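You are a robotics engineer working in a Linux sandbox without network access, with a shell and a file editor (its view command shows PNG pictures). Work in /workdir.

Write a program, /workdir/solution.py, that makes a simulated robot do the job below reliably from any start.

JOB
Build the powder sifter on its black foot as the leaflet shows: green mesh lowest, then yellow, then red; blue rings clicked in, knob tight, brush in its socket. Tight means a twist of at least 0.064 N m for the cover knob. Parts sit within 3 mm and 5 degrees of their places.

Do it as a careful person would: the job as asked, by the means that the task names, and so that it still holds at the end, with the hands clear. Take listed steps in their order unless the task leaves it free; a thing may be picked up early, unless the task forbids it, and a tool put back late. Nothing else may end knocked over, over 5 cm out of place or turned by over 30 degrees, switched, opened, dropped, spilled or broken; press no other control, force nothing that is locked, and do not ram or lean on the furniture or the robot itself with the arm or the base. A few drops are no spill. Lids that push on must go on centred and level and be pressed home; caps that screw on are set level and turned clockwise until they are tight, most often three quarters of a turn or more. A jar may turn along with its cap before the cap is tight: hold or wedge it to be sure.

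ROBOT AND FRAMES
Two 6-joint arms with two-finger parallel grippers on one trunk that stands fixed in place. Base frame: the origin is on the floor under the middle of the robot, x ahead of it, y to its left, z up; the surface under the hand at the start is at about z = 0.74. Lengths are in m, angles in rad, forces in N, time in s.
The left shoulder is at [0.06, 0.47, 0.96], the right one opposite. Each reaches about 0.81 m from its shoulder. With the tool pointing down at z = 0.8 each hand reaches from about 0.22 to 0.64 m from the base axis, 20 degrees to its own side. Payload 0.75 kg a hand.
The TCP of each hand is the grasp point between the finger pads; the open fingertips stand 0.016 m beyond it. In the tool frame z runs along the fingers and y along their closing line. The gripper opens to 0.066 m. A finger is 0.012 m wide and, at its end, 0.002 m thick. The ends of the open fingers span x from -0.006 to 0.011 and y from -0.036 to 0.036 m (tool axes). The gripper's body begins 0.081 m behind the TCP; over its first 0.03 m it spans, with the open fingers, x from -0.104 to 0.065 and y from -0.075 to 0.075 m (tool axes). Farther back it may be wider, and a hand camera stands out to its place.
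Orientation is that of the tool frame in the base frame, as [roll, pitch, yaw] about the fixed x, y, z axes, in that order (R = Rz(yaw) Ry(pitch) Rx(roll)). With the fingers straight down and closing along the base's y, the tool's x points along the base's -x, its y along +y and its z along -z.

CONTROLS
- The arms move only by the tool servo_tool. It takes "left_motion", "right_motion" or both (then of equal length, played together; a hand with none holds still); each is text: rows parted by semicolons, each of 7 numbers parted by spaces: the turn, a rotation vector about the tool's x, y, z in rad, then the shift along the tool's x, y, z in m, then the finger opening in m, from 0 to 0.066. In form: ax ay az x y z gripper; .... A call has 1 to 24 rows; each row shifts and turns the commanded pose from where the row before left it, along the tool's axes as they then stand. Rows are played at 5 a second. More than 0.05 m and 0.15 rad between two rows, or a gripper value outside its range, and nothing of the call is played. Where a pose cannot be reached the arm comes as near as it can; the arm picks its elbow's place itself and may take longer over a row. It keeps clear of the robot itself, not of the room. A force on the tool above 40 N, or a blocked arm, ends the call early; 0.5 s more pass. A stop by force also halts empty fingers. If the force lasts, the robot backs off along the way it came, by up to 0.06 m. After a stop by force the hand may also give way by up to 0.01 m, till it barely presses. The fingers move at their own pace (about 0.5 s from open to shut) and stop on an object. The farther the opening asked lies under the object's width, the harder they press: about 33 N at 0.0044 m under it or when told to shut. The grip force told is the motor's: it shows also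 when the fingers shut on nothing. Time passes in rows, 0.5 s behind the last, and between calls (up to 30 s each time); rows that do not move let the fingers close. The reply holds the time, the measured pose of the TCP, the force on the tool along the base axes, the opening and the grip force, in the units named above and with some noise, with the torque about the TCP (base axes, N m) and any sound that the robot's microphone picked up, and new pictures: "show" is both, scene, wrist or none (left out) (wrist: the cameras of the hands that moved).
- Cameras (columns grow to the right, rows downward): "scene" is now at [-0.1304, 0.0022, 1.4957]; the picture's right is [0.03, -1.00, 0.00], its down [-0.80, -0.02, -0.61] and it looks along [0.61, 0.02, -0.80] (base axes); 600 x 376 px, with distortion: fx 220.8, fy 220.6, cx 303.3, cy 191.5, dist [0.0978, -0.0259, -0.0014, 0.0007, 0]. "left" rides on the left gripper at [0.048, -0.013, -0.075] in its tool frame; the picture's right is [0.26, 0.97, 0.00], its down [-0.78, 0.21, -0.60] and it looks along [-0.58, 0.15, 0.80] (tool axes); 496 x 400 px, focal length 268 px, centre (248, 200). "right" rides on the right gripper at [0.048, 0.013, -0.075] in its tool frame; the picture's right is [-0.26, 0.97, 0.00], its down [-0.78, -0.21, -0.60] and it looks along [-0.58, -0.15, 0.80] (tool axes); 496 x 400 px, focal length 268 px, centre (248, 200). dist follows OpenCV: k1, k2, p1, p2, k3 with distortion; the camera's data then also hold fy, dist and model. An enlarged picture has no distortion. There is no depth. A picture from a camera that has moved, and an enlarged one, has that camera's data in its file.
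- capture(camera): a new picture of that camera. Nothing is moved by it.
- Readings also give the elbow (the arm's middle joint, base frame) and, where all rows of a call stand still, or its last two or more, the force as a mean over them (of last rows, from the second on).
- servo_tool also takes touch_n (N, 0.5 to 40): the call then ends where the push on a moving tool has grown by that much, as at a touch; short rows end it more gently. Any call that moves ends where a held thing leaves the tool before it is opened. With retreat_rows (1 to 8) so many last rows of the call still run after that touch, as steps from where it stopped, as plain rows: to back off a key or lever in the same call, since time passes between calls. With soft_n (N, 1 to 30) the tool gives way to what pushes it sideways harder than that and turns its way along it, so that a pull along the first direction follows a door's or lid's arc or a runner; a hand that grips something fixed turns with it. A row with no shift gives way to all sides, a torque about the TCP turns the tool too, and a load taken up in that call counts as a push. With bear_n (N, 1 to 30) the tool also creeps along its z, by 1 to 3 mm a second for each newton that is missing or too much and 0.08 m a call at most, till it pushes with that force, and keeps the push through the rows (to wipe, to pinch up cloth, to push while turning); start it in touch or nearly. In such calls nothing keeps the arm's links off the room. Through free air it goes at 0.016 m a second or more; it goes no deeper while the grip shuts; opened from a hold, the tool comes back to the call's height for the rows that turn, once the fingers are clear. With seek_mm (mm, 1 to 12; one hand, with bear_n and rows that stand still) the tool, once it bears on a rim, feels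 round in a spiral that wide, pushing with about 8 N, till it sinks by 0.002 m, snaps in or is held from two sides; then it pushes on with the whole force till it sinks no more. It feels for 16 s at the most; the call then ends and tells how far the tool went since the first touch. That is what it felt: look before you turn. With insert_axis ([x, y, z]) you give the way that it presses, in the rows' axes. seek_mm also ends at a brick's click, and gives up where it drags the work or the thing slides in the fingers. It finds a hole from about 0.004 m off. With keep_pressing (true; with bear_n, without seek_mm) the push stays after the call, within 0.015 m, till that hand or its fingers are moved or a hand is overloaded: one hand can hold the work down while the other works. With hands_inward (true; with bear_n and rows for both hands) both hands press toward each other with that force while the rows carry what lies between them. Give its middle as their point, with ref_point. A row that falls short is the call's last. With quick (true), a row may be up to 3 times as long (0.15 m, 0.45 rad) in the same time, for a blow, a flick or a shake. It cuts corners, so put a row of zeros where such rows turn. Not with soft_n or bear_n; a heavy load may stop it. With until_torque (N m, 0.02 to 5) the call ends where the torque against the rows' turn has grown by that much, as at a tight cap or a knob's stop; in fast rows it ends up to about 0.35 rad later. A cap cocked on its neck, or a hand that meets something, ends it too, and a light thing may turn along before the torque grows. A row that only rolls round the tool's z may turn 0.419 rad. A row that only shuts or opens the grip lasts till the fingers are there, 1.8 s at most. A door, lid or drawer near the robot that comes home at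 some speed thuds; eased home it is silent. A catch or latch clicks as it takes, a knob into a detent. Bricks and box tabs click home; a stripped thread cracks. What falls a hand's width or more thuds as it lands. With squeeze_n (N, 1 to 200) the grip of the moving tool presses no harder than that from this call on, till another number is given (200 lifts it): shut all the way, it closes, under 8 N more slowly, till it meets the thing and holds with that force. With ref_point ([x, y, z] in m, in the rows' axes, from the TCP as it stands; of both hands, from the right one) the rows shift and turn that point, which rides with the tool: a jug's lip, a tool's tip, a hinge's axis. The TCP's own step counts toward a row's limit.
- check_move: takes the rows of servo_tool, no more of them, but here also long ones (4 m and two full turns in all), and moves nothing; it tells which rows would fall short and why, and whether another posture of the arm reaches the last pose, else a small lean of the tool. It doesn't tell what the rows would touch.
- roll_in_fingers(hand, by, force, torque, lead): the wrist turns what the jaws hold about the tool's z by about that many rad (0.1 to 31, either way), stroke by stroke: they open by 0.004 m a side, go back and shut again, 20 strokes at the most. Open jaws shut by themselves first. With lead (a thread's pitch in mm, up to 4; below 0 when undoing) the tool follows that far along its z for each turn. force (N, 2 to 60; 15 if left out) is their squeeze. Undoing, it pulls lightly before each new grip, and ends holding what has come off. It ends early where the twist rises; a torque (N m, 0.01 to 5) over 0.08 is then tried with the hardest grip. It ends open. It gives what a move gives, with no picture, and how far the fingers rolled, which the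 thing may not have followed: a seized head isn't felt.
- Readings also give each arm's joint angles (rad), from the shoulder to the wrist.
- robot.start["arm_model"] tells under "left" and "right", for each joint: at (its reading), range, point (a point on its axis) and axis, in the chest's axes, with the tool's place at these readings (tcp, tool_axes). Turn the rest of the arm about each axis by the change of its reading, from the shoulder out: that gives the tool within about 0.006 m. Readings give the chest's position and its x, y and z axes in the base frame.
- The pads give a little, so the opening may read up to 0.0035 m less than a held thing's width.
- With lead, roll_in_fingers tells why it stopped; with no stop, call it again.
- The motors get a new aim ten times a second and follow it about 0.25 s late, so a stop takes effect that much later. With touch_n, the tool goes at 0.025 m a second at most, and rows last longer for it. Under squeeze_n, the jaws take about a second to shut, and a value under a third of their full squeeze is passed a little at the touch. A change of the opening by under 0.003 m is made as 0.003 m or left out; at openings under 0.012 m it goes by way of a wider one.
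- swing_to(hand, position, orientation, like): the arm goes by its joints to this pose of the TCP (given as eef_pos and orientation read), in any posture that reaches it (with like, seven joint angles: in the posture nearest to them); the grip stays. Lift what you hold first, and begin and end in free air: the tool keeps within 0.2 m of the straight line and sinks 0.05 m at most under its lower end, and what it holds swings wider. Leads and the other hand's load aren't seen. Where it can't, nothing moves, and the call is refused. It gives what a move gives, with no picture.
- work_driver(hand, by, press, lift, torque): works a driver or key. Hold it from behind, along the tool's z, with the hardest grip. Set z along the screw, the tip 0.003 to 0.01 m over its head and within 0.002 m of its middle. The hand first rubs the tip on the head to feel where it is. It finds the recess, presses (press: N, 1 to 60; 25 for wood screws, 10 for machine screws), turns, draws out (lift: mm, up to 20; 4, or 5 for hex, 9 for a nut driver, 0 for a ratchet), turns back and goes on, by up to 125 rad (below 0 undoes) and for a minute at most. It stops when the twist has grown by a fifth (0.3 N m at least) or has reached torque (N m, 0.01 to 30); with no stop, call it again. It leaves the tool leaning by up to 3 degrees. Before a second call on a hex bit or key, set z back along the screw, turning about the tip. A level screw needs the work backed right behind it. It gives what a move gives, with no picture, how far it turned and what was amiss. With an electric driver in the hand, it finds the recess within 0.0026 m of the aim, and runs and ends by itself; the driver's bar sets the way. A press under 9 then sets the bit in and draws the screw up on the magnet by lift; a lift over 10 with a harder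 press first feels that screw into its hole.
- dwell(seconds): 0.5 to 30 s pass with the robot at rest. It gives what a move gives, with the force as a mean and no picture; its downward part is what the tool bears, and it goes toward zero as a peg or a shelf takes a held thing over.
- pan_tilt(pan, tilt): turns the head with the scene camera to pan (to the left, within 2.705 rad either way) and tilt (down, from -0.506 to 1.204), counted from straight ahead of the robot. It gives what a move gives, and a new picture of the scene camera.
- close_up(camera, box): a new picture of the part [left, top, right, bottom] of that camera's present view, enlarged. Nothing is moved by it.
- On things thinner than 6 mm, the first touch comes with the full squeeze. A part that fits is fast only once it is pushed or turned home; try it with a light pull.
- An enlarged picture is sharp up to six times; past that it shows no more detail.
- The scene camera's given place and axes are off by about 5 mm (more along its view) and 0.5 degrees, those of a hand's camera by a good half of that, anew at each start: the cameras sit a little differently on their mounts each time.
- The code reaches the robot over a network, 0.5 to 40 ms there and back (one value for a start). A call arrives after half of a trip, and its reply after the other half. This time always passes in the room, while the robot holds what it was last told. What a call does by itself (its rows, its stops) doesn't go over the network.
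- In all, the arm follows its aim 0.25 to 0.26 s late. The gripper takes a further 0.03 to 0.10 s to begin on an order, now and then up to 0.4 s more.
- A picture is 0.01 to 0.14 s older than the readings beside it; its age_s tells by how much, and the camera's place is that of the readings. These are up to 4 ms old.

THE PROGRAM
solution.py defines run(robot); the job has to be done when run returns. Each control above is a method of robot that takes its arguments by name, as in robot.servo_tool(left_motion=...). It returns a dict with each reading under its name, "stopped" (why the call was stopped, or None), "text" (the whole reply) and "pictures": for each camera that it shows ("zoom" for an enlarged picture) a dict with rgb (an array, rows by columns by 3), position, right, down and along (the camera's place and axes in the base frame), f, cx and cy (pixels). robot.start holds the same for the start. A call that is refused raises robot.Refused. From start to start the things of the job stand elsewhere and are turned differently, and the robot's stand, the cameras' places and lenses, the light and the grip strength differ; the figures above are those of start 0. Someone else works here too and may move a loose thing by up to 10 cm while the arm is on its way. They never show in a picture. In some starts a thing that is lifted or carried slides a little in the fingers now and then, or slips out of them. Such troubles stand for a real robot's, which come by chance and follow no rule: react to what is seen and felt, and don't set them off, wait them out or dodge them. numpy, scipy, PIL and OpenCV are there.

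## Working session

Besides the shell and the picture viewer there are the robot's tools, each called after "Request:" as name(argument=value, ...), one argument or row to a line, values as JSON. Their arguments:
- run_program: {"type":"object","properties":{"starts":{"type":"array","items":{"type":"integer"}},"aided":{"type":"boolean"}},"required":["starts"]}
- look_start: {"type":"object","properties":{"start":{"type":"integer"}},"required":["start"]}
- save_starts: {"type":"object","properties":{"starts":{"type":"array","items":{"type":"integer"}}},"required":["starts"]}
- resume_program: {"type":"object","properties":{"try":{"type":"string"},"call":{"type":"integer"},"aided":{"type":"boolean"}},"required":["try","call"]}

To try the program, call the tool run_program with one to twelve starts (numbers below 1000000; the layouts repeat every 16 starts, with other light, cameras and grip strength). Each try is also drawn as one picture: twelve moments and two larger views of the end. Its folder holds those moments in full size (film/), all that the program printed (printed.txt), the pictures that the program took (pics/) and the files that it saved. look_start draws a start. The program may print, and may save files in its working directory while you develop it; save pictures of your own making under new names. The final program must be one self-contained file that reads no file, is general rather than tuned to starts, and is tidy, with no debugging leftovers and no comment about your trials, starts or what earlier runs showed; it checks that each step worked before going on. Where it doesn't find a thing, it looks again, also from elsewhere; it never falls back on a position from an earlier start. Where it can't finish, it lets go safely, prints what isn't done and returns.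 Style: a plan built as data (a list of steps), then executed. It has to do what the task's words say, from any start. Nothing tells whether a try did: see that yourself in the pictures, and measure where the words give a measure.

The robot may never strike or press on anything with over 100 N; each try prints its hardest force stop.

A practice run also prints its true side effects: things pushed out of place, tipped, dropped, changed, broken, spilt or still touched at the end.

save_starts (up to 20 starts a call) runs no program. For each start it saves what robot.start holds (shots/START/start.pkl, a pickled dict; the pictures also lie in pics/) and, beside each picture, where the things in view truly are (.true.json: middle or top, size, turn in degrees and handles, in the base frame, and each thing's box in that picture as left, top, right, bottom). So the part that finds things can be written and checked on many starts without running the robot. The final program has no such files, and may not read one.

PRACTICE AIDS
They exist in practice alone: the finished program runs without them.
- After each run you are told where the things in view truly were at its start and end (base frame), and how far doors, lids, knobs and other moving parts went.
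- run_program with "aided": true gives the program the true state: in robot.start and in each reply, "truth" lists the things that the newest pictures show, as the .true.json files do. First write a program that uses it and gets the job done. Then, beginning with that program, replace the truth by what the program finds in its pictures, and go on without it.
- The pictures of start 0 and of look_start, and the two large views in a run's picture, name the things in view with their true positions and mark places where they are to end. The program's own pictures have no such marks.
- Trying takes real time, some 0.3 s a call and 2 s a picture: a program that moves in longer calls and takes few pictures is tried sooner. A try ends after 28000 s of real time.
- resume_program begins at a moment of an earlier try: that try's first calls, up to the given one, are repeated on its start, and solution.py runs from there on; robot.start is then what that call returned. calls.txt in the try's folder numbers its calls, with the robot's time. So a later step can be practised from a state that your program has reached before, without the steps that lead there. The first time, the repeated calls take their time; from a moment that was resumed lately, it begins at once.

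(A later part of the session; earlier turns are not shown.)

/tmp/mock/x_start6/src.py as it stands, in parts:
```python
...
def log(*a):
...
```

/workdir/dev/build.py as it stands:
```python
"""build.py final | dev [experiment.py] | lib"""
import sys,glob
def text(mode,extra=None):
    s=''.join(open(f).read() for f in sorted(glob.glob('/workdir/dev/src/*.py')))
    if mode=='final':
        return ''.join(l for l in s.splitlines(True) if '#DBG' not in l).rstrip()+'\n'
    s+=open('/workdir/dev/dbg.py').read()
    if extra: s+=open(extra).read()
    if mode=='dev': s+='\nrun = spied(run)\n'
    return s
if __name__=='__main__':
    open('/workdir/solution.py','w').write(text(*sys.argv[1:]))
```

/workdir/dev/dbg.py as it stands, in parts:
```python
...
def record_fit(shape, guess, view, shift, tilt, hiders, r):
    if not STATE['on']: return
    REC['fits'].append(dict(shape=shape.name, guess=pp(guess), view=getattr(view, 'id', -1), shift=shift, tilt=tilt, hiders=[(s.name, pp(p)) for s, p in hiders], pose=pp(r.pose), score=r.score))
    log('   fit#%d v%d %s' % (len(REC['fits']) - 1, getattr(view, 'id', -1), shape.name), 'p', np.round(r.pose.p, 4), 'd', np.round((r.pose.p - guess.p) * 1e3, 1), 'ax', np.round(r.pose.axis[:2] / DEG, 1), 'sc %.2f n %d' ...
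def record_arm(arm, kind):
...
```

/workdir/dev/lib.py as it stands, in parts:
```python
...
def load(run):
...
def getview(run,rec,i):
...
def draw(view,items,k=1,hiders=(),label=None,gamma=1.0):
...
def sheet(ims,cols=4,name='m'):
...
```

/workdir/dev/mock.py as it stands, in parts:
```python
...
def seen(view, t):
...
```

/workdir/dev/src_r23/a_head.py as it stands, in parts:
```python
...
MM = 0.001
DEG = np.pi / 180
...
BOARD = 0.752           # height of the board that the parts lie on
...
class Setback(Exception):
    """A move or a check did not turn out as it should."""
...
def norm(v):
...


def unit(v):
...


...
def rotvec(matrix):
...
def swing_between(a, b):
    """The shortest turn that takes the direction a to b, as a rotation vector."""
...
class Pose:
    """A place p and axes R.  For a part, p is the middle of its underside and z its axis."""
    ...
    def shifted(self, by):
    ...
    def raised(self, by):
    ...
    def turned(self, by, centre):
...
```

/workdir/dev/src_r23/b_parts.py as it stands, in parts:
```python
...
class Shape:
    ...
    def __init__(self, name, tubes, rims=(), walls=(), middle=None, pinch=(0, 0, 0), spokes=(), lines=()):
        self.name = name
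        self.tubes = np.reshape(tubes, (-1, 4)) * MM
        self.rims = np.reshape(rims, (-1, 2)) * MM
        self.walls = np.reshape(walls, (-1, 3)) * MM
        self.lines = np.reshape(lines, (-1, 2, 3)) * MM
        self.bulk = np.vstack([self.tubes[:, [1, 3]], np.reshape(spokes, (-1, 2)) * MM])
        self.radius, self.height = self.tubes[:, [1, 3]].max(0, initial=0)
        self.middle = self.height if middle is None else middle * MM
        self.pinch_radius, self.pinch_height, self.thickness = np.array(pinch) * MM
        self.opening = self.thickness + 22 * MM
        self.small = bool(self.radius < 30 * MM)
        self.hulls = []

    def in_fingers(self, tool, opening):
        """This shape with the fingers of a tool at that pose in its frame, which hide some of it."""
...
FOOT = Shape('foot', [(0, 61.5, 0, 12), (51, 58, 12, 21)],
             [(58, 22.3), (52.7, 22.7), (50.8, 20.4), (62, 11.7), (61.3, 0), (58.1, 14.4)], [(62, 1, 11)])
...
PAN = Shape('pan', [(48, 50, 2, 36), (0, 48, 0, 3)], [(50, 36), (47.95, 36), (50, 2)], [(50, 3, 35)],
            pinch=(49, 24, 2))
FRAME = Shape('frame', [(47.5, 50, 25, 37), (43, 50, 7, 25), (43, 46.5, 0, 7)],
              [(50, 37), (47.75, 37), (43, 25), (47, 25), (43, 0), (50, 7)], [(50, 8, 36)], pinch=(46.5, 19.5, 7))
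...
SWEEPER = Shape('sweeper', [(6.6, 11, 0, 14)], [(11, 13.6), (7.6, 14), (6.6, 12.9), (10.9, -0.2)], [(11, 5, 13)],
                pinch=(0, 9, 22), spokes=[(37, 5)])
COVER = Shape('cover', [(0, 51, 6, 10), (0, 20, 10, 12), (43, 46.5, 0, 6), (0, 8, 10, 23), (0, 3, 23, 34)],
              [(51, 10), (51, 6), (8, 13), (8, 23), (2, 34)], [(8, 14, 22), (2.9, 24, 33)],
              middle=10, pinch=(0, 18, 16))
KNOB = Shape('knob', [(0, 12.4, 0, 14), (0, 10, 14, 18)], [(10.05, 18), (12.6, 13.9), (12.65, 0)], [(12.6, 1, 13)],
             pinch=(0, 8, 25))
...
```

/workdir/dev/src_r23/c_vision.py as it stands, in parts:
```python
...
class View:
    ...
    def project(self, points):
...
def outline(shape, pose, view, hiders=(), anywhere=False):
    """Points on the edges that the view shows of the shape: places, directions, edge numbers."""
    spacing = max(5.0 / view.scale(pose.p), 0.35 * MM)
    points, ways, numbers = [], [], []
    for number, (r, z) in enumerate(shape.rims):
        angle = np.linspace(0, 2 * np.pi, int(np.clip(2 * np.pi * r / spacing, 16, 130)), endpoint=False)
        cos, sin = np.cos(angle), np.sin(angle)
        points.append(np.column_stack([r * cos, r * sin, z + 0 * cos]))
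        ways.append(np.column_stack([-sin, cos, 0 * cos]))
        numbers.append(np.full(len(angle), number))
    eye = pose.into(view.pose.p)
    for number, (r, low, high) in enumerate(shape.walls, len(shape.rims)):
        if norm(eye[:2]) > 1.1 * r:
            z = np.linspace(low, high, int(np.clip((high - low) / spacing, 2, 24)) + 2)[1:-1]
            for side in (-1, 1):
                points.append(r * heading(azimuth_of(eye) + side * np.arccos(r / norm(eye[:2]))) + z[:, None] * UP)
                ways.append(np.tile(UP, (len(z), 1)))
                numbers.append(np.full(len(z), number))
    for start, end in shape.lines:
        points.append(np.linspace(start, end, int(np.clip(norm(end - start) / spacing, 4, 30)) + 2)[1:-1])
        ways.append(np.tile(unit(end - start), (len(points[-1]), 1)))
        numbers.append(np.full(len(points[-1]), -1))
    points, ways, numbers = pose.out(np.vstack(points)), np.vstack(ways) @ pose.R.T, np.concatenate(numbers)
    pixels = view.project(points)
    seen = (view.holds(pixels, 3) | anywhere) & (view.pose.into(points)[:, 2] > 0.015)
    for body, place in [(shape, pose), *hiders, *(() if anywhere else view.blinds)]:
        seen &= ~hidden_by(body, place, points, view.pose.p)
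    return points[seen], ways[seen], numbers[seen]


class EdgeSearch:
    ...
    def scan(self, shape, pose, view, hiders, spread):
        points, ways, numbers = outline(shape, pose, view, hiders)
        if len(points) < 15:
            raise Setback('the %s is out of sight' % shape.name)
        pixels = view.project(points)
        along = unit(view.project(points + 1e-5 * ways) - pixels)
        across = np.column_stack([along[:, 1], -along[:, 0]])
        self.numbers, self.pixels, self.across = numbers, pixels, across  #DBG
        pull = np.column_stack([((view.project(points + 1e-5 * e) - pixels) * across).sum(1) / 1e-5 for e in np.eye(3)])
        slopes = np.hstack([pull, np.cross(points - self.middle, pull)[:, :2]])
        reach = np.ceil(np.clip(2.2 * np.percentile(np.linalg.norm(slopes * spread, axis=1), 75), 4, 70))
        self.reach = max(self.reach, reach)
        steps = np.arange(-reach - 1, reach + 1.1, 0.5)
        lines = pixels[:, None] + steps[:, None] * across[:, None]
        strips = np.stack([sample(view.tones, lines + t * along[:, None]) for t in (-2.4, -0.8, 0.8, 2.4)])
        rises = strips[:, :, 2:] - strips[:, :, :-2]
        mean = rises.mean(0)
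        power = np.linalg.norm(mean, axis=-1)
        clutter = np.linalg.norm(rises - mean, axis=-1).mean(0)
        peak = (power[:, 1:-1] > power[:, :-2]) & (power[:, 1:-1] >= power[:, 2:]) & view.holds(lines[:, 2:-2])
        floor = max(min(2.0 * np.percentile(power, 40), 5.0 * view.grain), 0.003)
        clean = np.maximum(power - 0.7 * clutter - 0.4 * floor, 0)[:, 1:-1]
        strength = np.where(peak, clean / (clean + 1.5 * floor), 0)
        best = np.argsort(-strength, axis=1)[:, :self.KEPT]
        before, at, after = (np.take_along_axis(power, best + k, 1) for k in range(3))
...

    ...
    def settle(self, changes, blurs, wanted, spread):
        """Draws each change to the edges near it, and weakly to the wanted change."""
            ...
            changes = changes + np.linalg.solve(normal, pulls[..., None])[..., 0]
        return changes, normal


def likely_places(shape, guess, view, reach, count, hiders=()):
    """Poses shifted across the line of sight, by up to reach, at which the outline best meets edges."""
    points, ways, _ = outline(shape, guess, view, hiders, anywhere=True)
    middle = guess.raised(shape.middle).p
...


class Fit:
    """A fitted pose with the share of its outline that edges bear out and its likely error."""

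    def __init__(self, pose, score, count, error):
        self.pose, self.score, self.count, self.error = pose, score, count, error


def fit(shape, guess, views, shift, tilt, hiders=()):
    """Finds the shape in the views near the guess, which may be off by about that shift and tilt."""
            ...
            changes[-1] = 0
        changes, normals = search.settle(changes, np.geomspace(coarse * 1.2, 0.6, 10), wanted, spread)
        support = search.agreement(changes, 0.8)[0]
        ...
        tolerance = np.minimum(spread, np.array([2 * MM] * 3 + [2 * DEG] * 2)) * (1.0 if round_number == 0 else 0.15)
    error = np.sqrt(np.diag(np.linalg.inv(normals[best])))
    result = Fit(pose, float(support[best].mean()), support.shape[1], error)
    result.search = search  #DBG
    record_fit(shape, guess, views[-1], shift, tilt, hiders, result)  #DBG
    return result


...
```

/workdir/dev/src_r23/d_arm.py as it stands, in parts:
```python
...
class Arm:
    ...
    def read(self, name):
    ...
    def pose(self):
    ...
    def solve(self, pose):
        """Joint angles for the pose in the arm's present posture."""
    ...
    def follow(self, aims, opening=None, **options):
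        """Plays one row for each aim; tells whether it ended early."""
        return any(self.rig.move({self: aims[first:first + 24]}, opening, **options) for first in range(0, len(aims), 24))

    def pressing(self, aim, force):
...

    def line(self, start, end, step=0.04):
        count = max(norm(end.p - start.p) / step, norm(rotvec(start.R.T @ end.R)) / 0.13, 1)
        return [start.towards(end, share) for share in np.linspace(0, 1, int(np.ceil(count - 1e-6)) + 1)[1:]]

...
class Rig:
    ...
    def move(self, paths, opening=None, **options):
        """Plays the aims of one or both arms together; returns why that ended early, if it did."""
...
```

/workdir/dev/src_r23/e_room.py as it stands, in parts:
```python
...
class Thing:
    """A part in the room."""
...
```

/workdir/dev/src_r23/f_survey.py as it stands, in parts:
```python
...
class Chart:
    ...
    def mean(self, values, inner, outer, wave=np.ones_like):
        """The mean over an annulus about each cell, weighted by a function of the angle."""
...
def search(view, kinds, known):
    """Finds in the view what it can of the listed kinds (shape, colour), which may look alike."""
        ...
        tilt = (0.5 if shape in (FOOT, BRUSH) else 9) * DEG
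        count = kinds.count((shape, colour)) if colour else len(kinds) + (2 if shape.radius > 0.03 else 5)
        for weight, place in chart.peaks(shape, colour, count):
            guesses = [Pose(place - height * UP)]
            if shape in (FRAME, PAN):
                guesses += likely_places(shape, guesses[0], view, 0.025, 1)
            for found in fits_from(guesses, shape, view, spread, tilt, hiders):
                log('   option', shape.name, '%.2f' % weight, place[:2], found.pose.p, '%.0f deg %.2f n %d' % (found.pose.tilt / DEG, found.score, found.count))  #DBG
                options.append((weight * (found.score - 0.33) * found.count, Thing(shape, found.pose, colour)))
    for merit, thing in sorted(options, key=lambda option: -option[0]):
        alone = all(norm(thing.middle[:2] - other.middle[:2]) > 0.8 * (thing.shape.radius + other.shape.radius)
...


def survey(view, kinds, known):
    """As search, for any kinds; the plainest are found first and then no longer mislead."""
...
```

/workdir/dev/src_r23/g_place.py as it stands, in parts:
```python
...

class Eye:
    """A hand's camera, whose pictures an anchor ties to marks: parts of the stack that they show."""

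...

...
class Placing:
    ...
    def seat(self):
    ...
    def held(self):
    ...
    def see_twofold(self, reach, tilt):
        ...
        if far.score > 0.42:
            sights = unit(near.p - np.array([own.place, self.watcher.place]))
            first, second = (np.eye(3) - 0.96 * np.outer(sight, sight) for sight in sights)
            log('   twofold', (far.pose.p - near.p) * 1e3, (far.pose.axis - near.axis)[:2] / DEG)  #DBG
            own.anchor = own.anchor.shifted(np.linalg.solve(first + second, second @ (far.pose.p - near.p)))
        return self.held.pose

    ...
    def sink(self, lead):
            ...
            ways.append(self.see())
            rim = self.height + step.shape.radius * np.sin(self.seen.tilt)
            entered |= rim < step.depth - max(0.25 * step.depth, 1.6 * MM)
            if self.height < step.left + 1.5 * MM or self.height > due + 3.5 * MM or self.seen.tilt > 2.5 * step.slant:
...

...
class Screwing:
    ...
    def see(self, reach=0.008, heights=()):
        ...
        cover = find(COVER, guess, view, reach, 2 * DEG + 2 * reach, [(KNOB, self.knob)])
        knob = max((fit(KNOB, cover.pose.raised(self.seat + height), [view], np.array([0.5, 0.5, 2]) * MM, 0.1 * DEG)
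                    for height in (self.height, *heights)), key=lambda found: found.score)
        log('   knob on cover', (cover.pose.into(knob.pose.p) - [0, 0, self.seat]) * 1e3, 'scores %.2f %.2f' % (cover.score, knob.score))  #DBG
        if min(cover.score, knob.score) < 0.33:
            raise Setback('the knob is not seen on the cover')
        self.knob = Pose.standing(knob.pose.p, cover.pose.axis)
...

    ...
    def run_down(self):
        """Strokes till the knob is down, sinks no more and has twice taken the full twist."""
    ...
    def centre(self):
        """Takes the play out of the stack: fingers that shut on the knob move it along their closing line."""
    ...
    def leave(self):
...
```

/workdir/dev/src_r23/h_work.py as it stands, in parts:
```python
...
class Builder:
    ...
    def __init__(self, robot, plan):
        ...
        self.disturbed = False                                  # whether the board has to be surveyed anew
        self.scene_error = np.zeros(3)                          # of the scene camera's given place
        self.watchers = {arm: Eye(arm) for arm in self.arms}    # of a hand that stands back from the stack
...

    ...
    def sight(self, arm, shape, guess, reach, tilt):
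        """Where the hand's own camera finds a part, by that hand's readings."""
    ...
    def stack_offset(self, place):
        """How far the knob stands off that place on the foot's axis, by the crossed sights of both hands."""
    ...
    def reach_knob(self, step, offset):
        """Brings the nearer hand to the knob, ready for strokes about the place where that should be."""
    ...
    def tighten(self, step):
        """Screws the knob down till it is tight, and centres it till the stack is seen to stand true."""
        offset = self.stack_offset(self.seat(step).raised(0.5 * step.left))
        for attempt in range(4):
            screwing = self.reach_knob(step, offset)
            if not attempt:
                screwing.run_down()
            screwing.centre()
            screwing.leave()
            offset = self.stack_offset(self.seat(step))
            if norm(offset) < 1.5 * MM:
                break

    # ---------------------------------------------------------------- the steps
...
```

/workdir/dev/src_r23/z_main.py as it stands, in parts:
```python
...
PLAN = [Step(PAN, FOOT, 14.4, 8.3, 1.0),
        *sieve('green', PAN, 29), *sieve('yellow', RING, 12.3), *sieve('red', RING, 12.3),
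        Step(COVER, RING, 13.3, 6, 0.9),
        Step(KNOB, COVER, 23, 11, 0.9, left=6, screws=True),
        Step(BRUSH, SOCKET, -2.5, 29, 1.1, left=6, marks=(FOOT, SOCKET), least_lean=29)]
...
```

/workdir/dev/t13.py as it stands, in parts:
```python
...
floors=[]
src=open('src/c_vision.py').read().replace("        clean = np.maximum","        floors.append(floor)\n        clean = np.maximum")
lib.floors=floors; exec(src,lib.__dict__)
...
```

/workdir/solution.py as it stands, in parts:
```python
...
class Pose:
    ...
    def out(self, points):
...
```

```bash
cd /workdir/dev; python - <<'E'
import re
def sub(f,a,b):
    s=open('src/'+f).read(); assert s.count(a)==1,(f,a,s.count(a)); open('src/'+f,'w').write(s.replace(a,b))
# survey
sub('f_survey.py',"if shape in (FRAME, PAN):\n","if shape in (FRAME, PAN, COVER):\n")
sub('f_survey.py',"""                options.append((weight * (found.score - 0.33) * found.count, Thing(shape, found.pose, colour)))
""","""                if found.count > 0.35 * len(outline(shape, found.pose, view, anywhere=True)[0]):
                    options.append((weight * (found.score - 0.33) * found.count, Thing(shape, found.pose, colour)))
""")
# rows within limits
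sub('d_arm.py','''        """Plays one row for each aim; tells whether it ended early."""
        return any(self.rig.move({self: aims[first:first + 24]}, opening, **options) for first in range(0, len(aims), 24))
''','''        """Plays one row for each aim, or more where that would be too long; tells whether it ended early."""
        aims = [aim for start, end in zip([self.aim] + aims, aims) for aim in self.line(start, end, 0.048, 0.146)]
        return any(self.rig.move({self: aims[at:at + 24]}, opening, **options) for at in range(0, len(aims), 24))
''')
sub('d_arm.py','''    def line(self, start, end, step=0.04):
        count = max(norm(end.p - start.p) / step, norm(rotvec(start.R.T @ end.R)) / 0.13, 1)
''','''    def line(self, start, end, step=0.04, angle=0.13):
        count = max(norm(end.p - start.p) / step, norm(rotvec(start.R.T @ end.R)) / angle, 1)
''')
# brush tilt
sub('g_place.py','''            sights = unit(near.p - np.array([own.place, self.watcher.place]))
            first, second = (np.eye(3) - 0.96 * np.outer(sight, sight) for sight in sights)
            log('   twofold', (far.pose.p - near.p) * 1e3, (far.pose.axis - near.axis)[:2] / DEG)  #DBG
            own.anchor = own.anchor.shifted(np.linalg.solve(first + second, second @ (far.pose.p - near.p)))
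''','''            sights = near.p - np.array([own.place, self.watcher.place])
            log('   twofold', (far.pose.p - near.p) * 1e3, (far.pose.axis - near.axis)[:2] / DEG)  #DBG
            if self.hold.shape.slender:
                axis = near.axis + crossing(sights * [1, 1, 0]) @ (far.pose.axis - near.axis)
                own.anchor = own.anchor.turned(swing_between(near.axis, unit(axis)), base.middle)
            own.anchor = own.anchor.shifted(crossing(sights) @ (far.pose.p - self.held.pose.p))
''')
sub('g_place.py','''class Eye:
''','''def crossing(sights):
    """The share, as a matrix, that the second of two cameras has in a finding; each is unsure along its sight."""
    first, second = (np.eye(3) - 0.96 * np.outer(sight, sight) for sight in unit(sights))
    return np.linalg.solve(first + second, second)


class Eye:
''')
sub('b_parts.py','''        self.hulls = []

''','''        self.slender = bool(self.height > 4 * self.radius)
        self.hulls = []

''')
# entry test
sub('g_place.py',"rim = self.height + step.shape.radius * np.sin(self.seen.tilt)\n","rim = self.height + step.shape.radius * max(self.seen.tilt - 0.45 * DEG, 0)\n")
# knob seen
sub('g_place.py','''        knob = max((fit(KNOB, cover.pose.raised(self.seat + height), [view], np.array([0.5, 0.5, 2]) * MM, 0.1 * DEG)
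                    for height in (self.height, *heights)), key=lambda found: found.score)
''','''        guesses = [cover.pose.raised(self.seat + height) for height in (self.height, *heights)]
        for leeway in np.array([(0.5, 0.5, 2), (2.5, 2.5, 2)]) * MM:
            knob = max((fit(KNOB, guess, [view], leeway, 0.1 * DEG) for guess in guesses), key=lambda one: one.score)
            if knob.score > 0.33:
                break
''')
sub('g_place.py',"        if min(cover.score, knob.score) < 0.33:\n","        if min(cover.score, knob.score) < 0.3:\n")
# tighten
sub('h_work.py','''        offset = self.stack_offset(self.seat(step).raised(0.5 * step.left))
        for attempt in range(4):
            screwing = self.reach_knob(step, offset)
            if not attempt:
                screwing.run_down()
            screwing.centre()
            screwing.leave()
            offset = self.stack_offset(self.seat(step))
            if norm(offset) < 1.5 * MM:
                break
''','''        for _ in range(6):
            offset = self.stack_offset(self.seat(step).raised(0 if self.tight else 0.5 * step.left))
            if self.tight and norm(offset) < min(1.3 + 0.3 * self.centrings, 2.8) * MM:
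                return
            self.centrings += 1
            screwing = self.reach_knob(step, offset)
            if not self.tight:
                screwing.run_down()
                self.tight, self.centrings = True, 1
            screwing.centre()
            screwing.leave()
        raise Setback('the stack does not stand true')
''')
sub('h_work.py','''        self.scene_error = np.zeros(3) ''','''        self.tight = False                                      # whether the knob is
        self.centrings = 0                                      # tries at centring the stack since then
        self.scene_error = np.zeros(3) ''')
E
time (python t42.py 0 > /tmp/a0.txt 2>&1 & python t42.py 1 > /tmp/a1.txt 2>&1; wait); sort /tmp/a0.txt /tmp/a1.txt > /tmp/new.txt; wc -l /tmp/new.txt; grep -v '16 16 \[\]' /tmp/new.txt | cut -c1-200
```

```text
48 /tmp/new.txt
020_start202 15 16 [('sifter cover', 12732)]
020_start205 16 16 [('sieve brush', 11)]
020_start215 15 16 [('lump sweeper', 118)]
021_start205 16 16 [('sieve brush', 11)]
021_start215 15 16 [('lump sweeper', 117)]
023_start402 15 16 [('lump sweeper', 182)]
023_start409 16 16 [('blue clamp ring', 19)]
023_start415 15 16 [('sifter cover', 12735), ('sieve brush', 18), ('blue clamp ring', 19)]
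real	3m52.310s
user	7m39.679s
sys	0m1.244s
```

```bash
cd /workdir/dev; cat src/e_room.py
```

```text
# -------------------------------------------------------------------- room

class Thing:
    """A part in the room."""

    def __init__(self, shape, pose, colour=None):
        self.shape, self.pose, self.kind = shape, pose, (shape, colour)

    @property
    def middle(self):
        return self.pose.raised(self.shape.middle).p

    def cylinders(self):
        """Upright cylinders (x, y, radius, top) that hold it."""
        radius, top = self.shape.bulk.T
        ends = self.pose.out(top[:, None] * UP)
        rows = np.column_stack([ends[:, :2], radius, ends[:, 2] + radius * np.sin(self.pose.tilt)])
        if self.pose.tilt > 30 * DEG:
            rows = np.vstack([rows, [*self.pose.p[:2], radius.max(), self.pose.p[2] + radius.max()]])
        return rows


class Space:
    """The free space over the board between some things, with the leaflet behind."""

    def __init__(self, things, feet):
        self.cylinders = np.vstack([[0, 0, 0, 0]] + [thing.cylinders() for thing in things])
        self.foot = feet[0].pose.p if feet else np.array([2.0, 0, 0])

    def gaps(self, points):
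        """How far each point is from the nearest thing."""
        x, y, radius, top = self.cylinders.T
        beside = np.hypot(points[:, :1] - x, points[:, 1:2] - y) - radius
        above = points[:, 2:] - top
        gaps = np.where((beside > 0) & (above > 0), np.hypot(beside, above), np.maximum(beside, above))
        behind, aside, _ = (points - self.foot).T
        return np.minimum(gaps.min(1), np.maximum(LEAFLET[0] - behind, abs(aside) - LEAFLET[1]))

    def clearance(self, pose, body, resting=None):
        """The least room left round a hand's body, allowing for errors that grow with the way from its tip.

        The fingers may come as low as they need next to a resting part that they are to take.
        """
        points = pose.out(body)
        heights = points[:, 2] - BOARD
        if resting is not None:
            local = resting.into(points)
            near = np.hypot(local[:, 0], local[:, 1]) < 0.07
            heights = np.where(near, np.minimum(local[:, 2], points[:, 2] - TABLE) + 0.012, heights)
        return float((np.minimum(self.gaps(points), heights) - 0.05 * np.linalg.norm(body - TIP, axis=1)).min())


def distance_between(first, second):
    return float(cdist(first, second).min())


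def strain(arm, pose):
    """How ill the pose suits the arm's joints: 0 if well, endless if not at all."""
    q = arm.model.joints(pose)
    if q is None:
        return np.inf
    margins = np.array([(arm.model.stretch(pose) - 0.012) / 0.025, (1.2 - q[1]) / 0.15, (2.85 - q[2]) / 0.3,
                        (1.45 - abs(q[3])) / 0.2, (abs(q[4]) - 0.17) / 0.3, (2.8 - abs(q[5])) / 0.4])
    return np.inf if margins.min() < 0 else float(3 * (np.maximum(1 - margins, 0) ** 2).sum())


def strain_along(arm, pose, rise):
    """As strain, for the way from the pose straight up by rise, on which the wrist must not turn over."""
    worst = max(strain(arm, pose), strain(arm, pose.shifted(rise * UP)))
    return worst if worst < np.inf and wrist_travel(arm, pose, arm.model.joints(pose.shifted(rise * UP))) < 1 else np.inf


def wrist_travel(arm, pose, joints):
    """How far the wrist's joints have to turn from those angles to the pose."""
    return norm((arm.model.joints(pose) - joints)[3:])


def crowding(clearance, least=0.002, ample=0.02):
    return np.inf if clearance < least else 4 * max((ample - clearance) / (ample - least), 0) ** 2


def viewing_pose(arm, target, azimuth, lean, distance):
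    """The tool's pose that shows the target at that distance, midway in front of the fingertips."""
    R = tool_axes(azimuth, lean)
    sight = unit([-np.tan(OFF_AXIS), -arm.mount.p[1] / 0.1, 1])
    return Pose(target - R @ (arm.mount.p + distance * sight), R)


def parking_pose(arm):
    """Where a hand is out of the way of the other, and of the scene camera."""
    return Pose([0.36, arm.model.shoulder[1], 1.12], tool_axes(0, 30 * DEG))


def lookouts(arm, foot):
    """Poses from which a hand's camera sees its half of the board, from several sides."""
    side = np.sign(arm.model.shoulder[1])
    for x, y, swerve in ((0.03, 0.38, 0), (-0.1, 0.33, -40), (0.03, 0.12, 0), (-0.12, 0.08, 0), (-0.05, 0.52, 0)):
        target = foot + (x, side * y, 0)
        pose = viewing_pose(arm, target, azimuth_of(target - arm.model.shoulder) + side * swerve * DEG, 22 * DEG, 0.36)
        if strain(arm, pose) < np.inf:
            yield pose


def waiting_pose(hover):
    """Where a hand waits with its part, beside the stack and out of the other's sight line."""
    pose = hover.shifted(-0.12 * unit(hover.R[:, 2] * [1, 1, 0] + hover.R[:, 0] * [-0.3, -0.3, 0]))
    return pose.shifted(UP * max(0.01, 0.87 - pose.p[2]))


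# ---------------------------------------------------------------- planning

AZIMUTHS = np.arange(-100, 101, 10) * DEG       # of the tool's lean, from the line out of the shoulder
LEANS = np.array([0, 12, 22, 30, 36, 41, 46]) * DEG
OFF_AXIS = 18 * DEG                             # of a hand camera's sight line, from the tool's axis
HOVER = 0.035                                   # over first touch, till the part has been seen there


def headings(arm, point):
    return azimuth_of(point - arm.model.shoulder) + AZIMUTHS


def poses_along(arm, stops):
    """The tool's poses as the arm swings through the stops (pose, joint angles near those wanted)."""
    joints = [arm.joints] + [arm.model.joints(*stop) for stop in stops]
    return [arm.model.forward(q) for a, b in zip(joints, joints[1:])
            for q in np.linspace(a, b, int(abs(b - a).max() / 0.08) + 3)]


def route(arm, aim, body, space):
    """The stops of the lowest way to the aim that keeps the hand's body clear."""
    def over(pose, q, height):
        inward = unit((arm.model.shoulder - pose.p) * [1, 1, 0])
        highs = [pose.shifted(UP * (height - pose.p[2]) + pull * inward) for pull in np.arange(0, 0.12, 0.02)]
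        return [(high, q) for high in highs if pose.p[2] < height - 0.02 and arm.model.joints(high, q) is not None][:1]

    end = arm.model.joints(aim)
    if end is None:
        raise Setback('out of reach')
    detours = [[]]
    for height in (0.88, 0.94, 1.0, 1.07):
        first, last = over(arm.pose, arm.joints, height), over(aim, end, height)
        detours += [first, last, first + last]
    wanted = min([0.025] + [space.clearance(pose, body) - 0.004 for pose in (arm.pose, aim)])
    options = []
    for detour in sorted(detours, key=len):
        stops = detour + [(aim, end)]
        options.append((min(space.clearance(pose, body) for pose in poses_along(arm, stops)), stops))
        if options[-1][0] >= wanted:
            break
    if max(o[0] for o in options) < wanted: log('   TIGHT route', arm.side, 'clear %.0f wanted %.0f' % (max(o[0] for o in options) * 1e3, wanted * 1e3))  #DBG
    return max(options, key=lambda option: option[0])[1]


def best_pick(arm, thing, lean, side, space, as_it_stands=False):
    """The cost and the grasp of the best way to take the thing; if asked, from the arm's present posture."""
    body = hand_points(thing.shape.opening)
    options = [(np.inf, None)]
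    for azimuth in headings(arm, thing.middle):
        grasp = Grasp(thing.shape, azimuth, lean, side)
        tool = thing.pose * grasp.tool
        cost = strain_along(arm, tool, 0.045)
        if cost < np.inf:
            cost += 1.2 * wrist_travel(arm, tool, arm.joints) if as_it_stands else 0
            options.append((cost + crowding(space.clearance(tool, body, thing.pose)), grasp))
    return min(options, key=lambda option: option[0])


def best_put(arm, shape, seat, rise, lean, side, space):
    """The cost and the grasp, turned about the part's axis, of the best way to lower it by rise on its seat.

    Some reach is kept in hand, as it may take that to set the part level.
    """
    body = hand_points(shape.opening)
    options = [(np.inf, None)]
    for azimuth, swerve in zip(headings(arm, seat.p), AZIMUTHS):
        grasp = Grasp(shape, azimuth, lean, side)
        tool = seat * grasp.tool
        cost = strain_along(arm, tool, rise)
        if cost < np.inf:
            cost += 3 * max((0.045 - arm.model.stretch(tool)) / 0.02, 0) ** 2 + 0.5 * abs(swerve)
            options.append((cost + crowding(space.clearance(tool, body, seat), 0.006), grasp))
    return min(options, key=lambda option: option[0])


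def best_view(arm, thing, tool, space):
    """The pose from which a hand looks at a thing before it takes it with the tool at that pose."""
    body = hand_points(WIDE)
    distance = 0.15 + thing.shape.radius + thing.shape.height / 3
    options = []
    for azimuth in headings(arm, thing.middle):
        for lean in np.arange(0, 55, 8) * DEG:
            pose = viewing_pose(arm, thing.middle, azimuth, lean, distance)
            cost = strain(arm, pose)
            if cost < np.inf:
                cost += 2 * norm(rotvec(tool.R.T @ pose.R)) + wrist_travel(arm, pose, arm.model.joints(tool))
                cost += 4 * max(lean - 25 * DEG, 0)
                options.append((cost + crowding(space.clearance(pose, body), 0.01, 0.03), pose))
    cost, pose = min(options, key=lambda option: option[0], default=(np.inf, None))
    if cost == np.inf:
        raise Setback('there is no place to look at the %s from' % thing.shape.name)
    return pose


def best_post(eye, target, space, others):
    """The best pose from which a hand can watch the target, given the points that the other hand will take up."""
    body = hand_points(WIDE)
    options = []
    for azimuth, swerve in zip(headings(eye, target), AZIMUTHS):
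        for lean, distance in np.array([(37, 0.25), (37, 0.29), (27, 0.27), (44, 0.28), (37, 0.33)]) * (DEG, 1):
            post = viewing_pose(eye, target, azimuth, lean, distance)
            if eye.model.joints(post) is None or eye.model.stretch(post) < 0.01:
                continue
            line = np.linspace(post.out(eye.mount.p), target, 12)[:8]
            cost = (crowding(space.clearance(post, body), 0.015, 0.04) + crowding(space.gaps(line).min(), 0.0, 0.03)
                    + crowding(distance_between(post.out(body), others), 0.06, 0.1)
                    + crowding(distance_between(line, others), 0.02, 0.06))
            options.append((cost + 0.7 * abs(swerve) + 20 * distance + 3 * abs(lean - 37 * DEG), post))
    cost, post = min(options, key=lambda option: option[0], default=(np.inf, None))
    if cost == np.inf:
        raise Setback('there is no place to watch from')
    return post


def best_press(arm, ring, holder, space):
    """The cost and the pose of the best way for shut fingertips to press on a ring, opposite the holding tool."""
    body, others = hand_points(0.0), holder.out(hand_points(RING.thickness))
    inward = azimuth_of(holder.out(TIP) - ring.p)
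    options = [(np.inf, None)]
    for swerve in np.arange(-50, 51, 10) * DEG:
        for lean in np.arange(30, 61, 6) * DEG:
            R = tool_axes(inward + swerve, lean)
            pose = Pose(ring.p + RING.height * UP - 48 * MM * heading(inward) - R @ HEEL, R)
            cost = strain_along(arm, pose, 0.03)
            if cost < np.inf:
                cost += crowding(space.clearance(pose, body), 0.005) + 1.5 * abs(swerve) + lean
                options.append((cost + crowding(distance_between(pose.out(body), others), 0.025, 0.08), pose))
    return min(options, key=lambda option: option[0])


def best_stroke(arm, knob, space):
    """The tool's poses, in the knob's frame, along the widest clockwise stroke about its axis."""
    body, radial = hand_points(KNOB.opening), azimuth_of(knob.p - arm.model.shoulder)

    def suits(tool):
        q = arm.model.joints(knob * tool)
        return (q is not None and abs(q[4]) > 0.4 and arm.model.stretch(knob * tool) > 0.02
                and space.clearance(knob * tool, body) > 0.006)

    options = []
    for lean in np.arange(30, 58, 3) * DEG:
        tools = [Grasp(KNOB, radial - swerve, lean, 0).tool.raised(5 * MM).shifted(-2 * MM * UP)
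                 for swerve in np.arange(-8, 9) * 7.5 * DEG]
        while len(tools) > 3 and not all(map(suits, tools)):
            tools = tools[1:-1]
        options.append((len(tools) - 5 * lean, tools))
    return max(options, key=lambda option: option[0])[1]
```

```bash
cd /workdir/dev; cat > t43.py <<'E'
from lib import *
import lib
ims=[]
for run,name,shape in (('020_start202','sifter cover',COVER),('023_start415','sifter cover',COVER),('021_start215','lump sweeper',SWEEPER),('023_start402','lump sweeper',SWEEPER)):
    rec=load(run); v=getview(run,rec,8)
    built=search(v,[(FOOT,None)],[]); foot=built[0]
    sight=foot.pose.p-v.pose.p; nearer=sight*(BOARD-foot.pose.p[2])/sight[2]
    foot.pose,v.pose=Pose(foot.pose.p+nearer),v.pose.shifted(nearer)
    opts=[]
    lib.log=lambda *a: opts.append(a) if a[0]=='   option' and a[1]==shape.name else None
    things=survey(v,[s.kind for s in PLAN],built)
    tr=[o for o in rec['views'][0]['truth'] if o['name']==name]
    o=max(tr,key=lambda o:min([norm(t.pose.p[:2]-o['centre'][:2]) for t in things if t.shape is shape]+[9]))
    pan=[t for t in things if t.shape is PAN][0]; d=pan.pose.p[:2]-[x for x in rec['views'][0]['truth'] if x['name']=='sifter pan'][0]['centre'][:2]
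    p=np.append(o['centre'][:2]+d,BOARD); print(run,o,p)
    for a in opts:
        if norm(a[3]-p[:2])<0.06: print('  ',*a[2:])
    f=fit(shape,Pose(p),[v],np.array([4,4,3])*MM,6*DEG); print('   from truth',f.pose.p,f.pose.axis[:2]/DEG,f.score,f.count)
    u=v.project(p).astype(int); im=draw(v,[],k=3); im2=draw(v,[(shape,f.pose)],k=3)
    s=np.s_[max(3*u[1]-230,0):3*u[1]+170,max(3*u[0]-250,0):3*u[0]+250]; ims+=[im[s],im2[s]]
sheet(ims,4)
E
python t43.py
```

```text
020_start202 {'name': 'sifter cover', 'centre': [0.647, 0.337, 0.769], 'size': [0.102, 0.102, 0.034], 'yaw': 12.0, 'tilt': 0, 'foot_top_z': [0.752, 0.786]} [0.6376 0.3401 0.752 ]
   0.29 [0.6305 0.3375] [0.6385 0.3404 0.7517] 0 deg 0.32 n 150
   0.29 [0.6305 0.3375] [0.6372 0.3398 0.753 ] 1 deg 0.32 n 150
   from truth [0.6385 0.3404 0.7517] [ 0.4229 -0.0792] 0.3238417391534936 150
023_start415 {'name': 'sifter cover', 'centre': [0.654, 0.298, 0.769], 'size': [0.102, 0.102, 0.034], 'yaw': 86.0, 'tilt': 0, 'foot_top_z': [0.752, 0.786]} [0.6493 0.292  0.752 ]
   0.30 [0.626 0.285] [0.6338 0.2867 0.7518] 2 deg 0.31 n 153
   0.30 [0.626 0.285] [0.6323 0.286  0.7533] 2 deg 0.30 n 153
   from truth [0.6405 0.2896 0.7454] [1.3668 1.1817] 0.3270304854536916 151
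021_start215 {'name': 'lump sweeper', 'centre': [0.626, 0.442, 0.759], 'size': [0.054, 0.063, 0.014], 'yaw': -93.0, 'tilt': 29, 'foot_top_z': [0.74, 0.778]} [0.6195 0.4451 0.752 ]
   from truth [0.6167 0.4483 0.7515] [ 0.9114 -2.4152] 0.33803629474995806 54
023_start402 {'name': 'lump sweeper', 'centre': [0.665, 0.438, 0.757], 'size': [0.054, 0.063, 0.014], 'yaw': -151.0, 'tilt': 24, 'foot_top_z': [0.74, 0.775]} [0.6758 0.438  0.752 ]
   from truth [0.6748 0.4344 0.7502] [-1.5312  0.3784] 0.36303152666740096 54
```

View /workdir/pics/m.png

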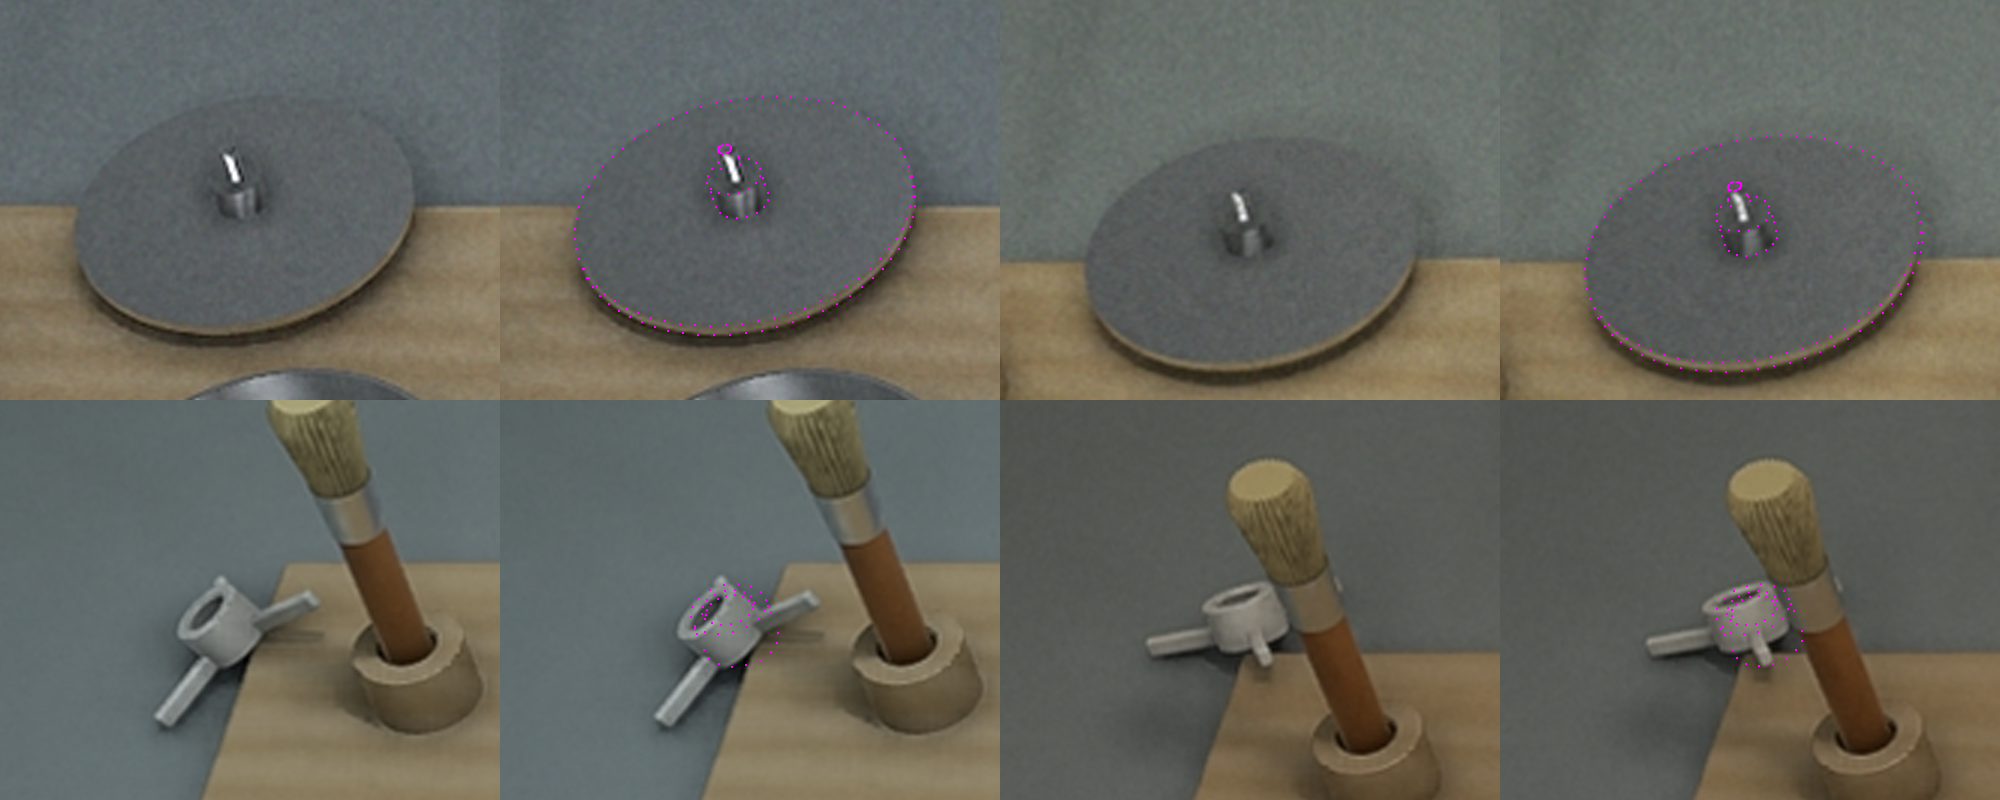

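```bash
cd /workdir; for d in runs/02[0-3]_start*; do grep -e ' plan ' -e SETBACK $d/log.txt | grep -B1 -e 'not where' -e 'no way to take' -e nowhere | grep -v '^--' | cut -c1-75 | tr '\n' ' ' | sed "s|^|${d#runs/} |;s|$|\n|"; done | grep -v '^$' | cut -c1-420
```

```text
021_start202 [540 643s] plan left lean 46 [0.6491 0.3348 0.7517] True [543 648s] SETBACK the cover is not where it was 
021_start203 [451 526s] plan right lean 22 [ 0.3783 -0.3666  0.7483] True [457 535s] SETBACK the mesh is not where it was 
021_start206 [97 104s] plan left lean 30 [0.3549 0.0379 0.7506] True [105 115s] SETBACK the mesh is not where it was 
022_start300 [134 157s] plan right lean 22 [ 0.6027 -0.3178  0.7491] True [140 165s] SETBACK the ring is not where it was 
022_start301 [58 61s] plan left lean 36 [0.3784 0.2619 0.7515] True [64 70s] SETBACK the frame is not where it was 
022_start302 [91 100s] plan left lean 30 [0.3547 0.0368 0.7493] True [99 111s] SETBACK the mesh is not where it was 
022_start305 [241 281s] plan left lean 41 [0.3807 0.382  0.7522] True [247 289s] SETBACK the frame is not where it was 
022_start313 [234 265s] plan left lean 46 [0.3823 0.3326 0.7513] True [240 275s] SETBACK the frame is not where it was [252 282s] plan left lean 46 [0.3816 0.3323 0.7522] True [257 292s] SETBACK the frame is not where it was [451 517s] plan left lean 46 [0.3824 0.3326 0.751 ] True [457 525s] SETBACK the frame is not where it was [469 533s] plan left lean 46 [0.3823 0.3328 0.7511] True [478 549s] SETBACK the frame is 
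023_start405 [64 68s] plan right lean 12 [0.3784 0.0294 0.7516] True [71 79s] SETBACK the frame is not where it was 
023_start410 [23 19s] plan left lean 22 [0.5073 0.2909 0.7512] True [29 27s] SETBACK the pan is not where it was 
023_start415 [587 685s] plan left lean 46 [0.5144 0.0361 0.7544] True [590 690s] SETBACK the cover is not where it was [602 695s] SETBACK there is no way to take the cover [614 699s] plan left lean 46 [0.5151 0.0359 0.7542] True [616 702s] SETBACK the cover is not where it was 
```

```bash
cd /workdir; python - <<'E'
import glob,re,numpy as np
# scores of cover options in panoramas/lookouts: best vs the others
best=[];rest=[]
for d in sorted(glob.glob('runs/02[0-3]_start*')):
    L=[l for l in open(d+'/log.txt') if ' option cover' in l and l.startswith('[1') and int(l[1:].split()[0])<20]
    o=[(float(l.split()[-3]),int(l.split()[-1]),float(l.split()[4])) for l in L]
    o.sort(reverse=True); print(d[-12:],o[:6]) if o and (o[0][0]<0.42) else None
    if o: best.append(o[0][0]); rest+= [x[0] for x in o[1:]]
print(np.percentile(best,[0,10,50]),np.percentile(rest,[50,80,95,100]))
E
```

```text
021_start202 [(0.4, 172, 0.39), (0.34, 150, 0.29), (0.33, 170, 0.38), (0.29, 174, 0.27), (0.26, 161, 0.25), (0.18, 170, 0.18)]
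023_start415 [(0.33, 172, 0.41), (0.32, 170, 0.35), (0.31, 153, 0.3), (0.29, 155, 0.36), (0.2, 173, 0.34), (0.17, 172, 0.14)]
[0.33  0.425 0.51 ] [0.34 0.42 0.49 0.55]
```

```bash
cd /workdir/dev; grep -ln -e numbers -e '\.error' *.py | head -20; python - <<'E'
def sub(f,a,b):
    s=open('src/'+f).read(); assert s.count(a)==1,(f,a,s.count(a)); open('src/'+f,'w').write(s.replace(a,b))
sub('f_survey.py',"options.append((weight * (found.score - 0.33) * found.count, Thing(shape, found.pose, colour)))","options.append((weight * (found.score - least) * found.count, Thing(shape, found.pose, colour)))")
sub('f_survey.py',"        count = kinds.count(","        least = 0.27 if shape is COVER else 0.33        # the cover is as grey as the table\n        count = kinds.count(")
# outline without edge numbers
f='c_vision.py'
sub(f,"places, directions, edge numbers.","their places and directions.")
sub(f,"    points, ways, numbers = [], [], []\n    for number, (r, z) in enumerate(shape.rims):","    points, ways = [], []\n    for r, z in shape.rims:")
sub(f,"        numbers.append(np.full(len(angle), number))\n","")
sub(f,"    for number, (r, low, high) in enumerate(shape.walls, len(shape.rims)):","    for r, low, high in shape.walls:")
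sub(f,"                numbers.append(np.full(len(z), number))\n","")
sub(f,"        numbers.append(np.full(len(points[-1]), -1))\n","")
sub(f,"    points, ways, numbers = pose.out(np.vstack(points)), np.vstack(ways) @ pose.R.T, np.concatenate(numbers)","    points, ways = pose.out(np.vstack(points)), np.vstack(ways) @ pose.R.T")
sub(f,"return points[seen], ways[seen], numbers[seen]","return points[seen], ways[seen]")
sub(f,"points, ways, numbers = outline(shape, pose, view, hiders)","points, ways = outline(shape, pose, view, hiders)")
sub(f,"        self.numbers, self.pixels, self.across = numbers, pixels, across  #DBG\n","")
sub(f,"points, ways, _ = outline(","points, ways = outline(")
sub(f,'''class Fit:
    """A fitted pose with the share of its outline that edges bear out and its likely error."""

    def __init__(self, pose, score, count, error):
        self.pose, self.score, self.count, self.error = pose, score, count, error
''','''class Fit:
    """A fitted pose, the share of its outline that edges bear out, and the number of points on that outline."""

    def __init__(self, pose, score, count):
        self.pose, self.score, self.count = pose, score, count
''')
sub(f,"        return changes, normal\n","        return changes\n")
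sub(f,"changes, normals = search.settle(","changes = search.settle(")
sub(f,"    error = np.sqrt(np.diag(np.linalg.inv(normals[best])))\n","")
sub(f,'''    result = Fit(pose, float(support[best].mean()), support.shape[1], error)
    result.search = search  #DBG
    record_fit(shape, guess, views[-1], shift, tilt, hiders, result)  #DBG
    return result
''','''    record_fit(shape, guess, view, shift, tilt, hiders, Fit(pose, float(support[best].mean()), support.shape[1]))  #DBG
    return Fit(pose, float(support[best].mean()), support.shape[1])
''')
s=open('dbg.py').read().replace(", 'err %.2f %.2f' % (norm(r.error[:3]) * 1e3, norm(r.error[3:]) / DEG))",")"); open('dbg.py','w').write(s)
E
grep -n -e 'fit(' -e 'views' src/*.py | cut -c1-170; grep -n -e 'def fit' -e 'def find' -e 'Fit(' -e "'fit'" mock.py; python build.py final; awk 'length>120{print FILENAME": "FNR": "length}' /workdir/solution.py | wc -l; python -m pyflakes /workdir/solution.py 2>&1 | head
```

```text
dbg.py
t1.py
t9.py
src/c_vision.py:122:    def __init__(self, shape, pose, views, hiders, spread):
src/c_vision.py:125:        scans = [self.scan(shape, pose, view, hiders, spread) for view in views]
src/c_vision.py:217:def fit(shape, guess, views, shift, tilt, hiders=()):
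src/c_vision.py:218:    """Finds the shape in the views near the guess, which may be off by about that shift and tilt."""
src/c_vision.py:224:        search = EdgeSearch(shape, pose, views, hiders, tolerance)
src/c_vision.py:237:    record_fit(shape, guess, view, shift, tilt, hiders, Fit(pose, float(support[best].mean()), support.shape[1]))  #DBG
src/c_vision.py:246:            fits.append(fit(shape, guess, [view], shift, tilt, hiders))
src/d_arm.py:269:        found = fit(fingertips(arm.width), arm.pose, [view], 2.5 * MM, 0.2 * DEG)
src/g_place.py:34:        found = fit(shape, HERE, [view], np.array([3, 0.7, 3]) * MM, np.array([1.5, 6]) * DEG)
src/g_place.py:146:            found = fit(base.shape, base.pose, [view], np.array([1, 1, 0.2]) * MM, 0.1 * DEG, hiders)
src/g_place.py:247:            knob = max((fit(KNOB, guess, [view], leeway, 0.1 * DEG) for guess in guesses), key=lambda one: one.score)
111:def find(shape, guess, view, reach, tilt, hiders=()):
116:    r = Fit(guess.turned(swing_between(guess.axis, p.axis), guess.p).shifted(p.p - guess.p) if ok else guess, 0.6 if ok else 0.2, 200, np.ones(5) * 1e-4)
118:def fit(shape, guess, views, shift, tilt, hiders=()): return find(shape, guess, views[0], 2 * np.max(shift), tilt)
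15
python3.13: No module named pyflakes
```

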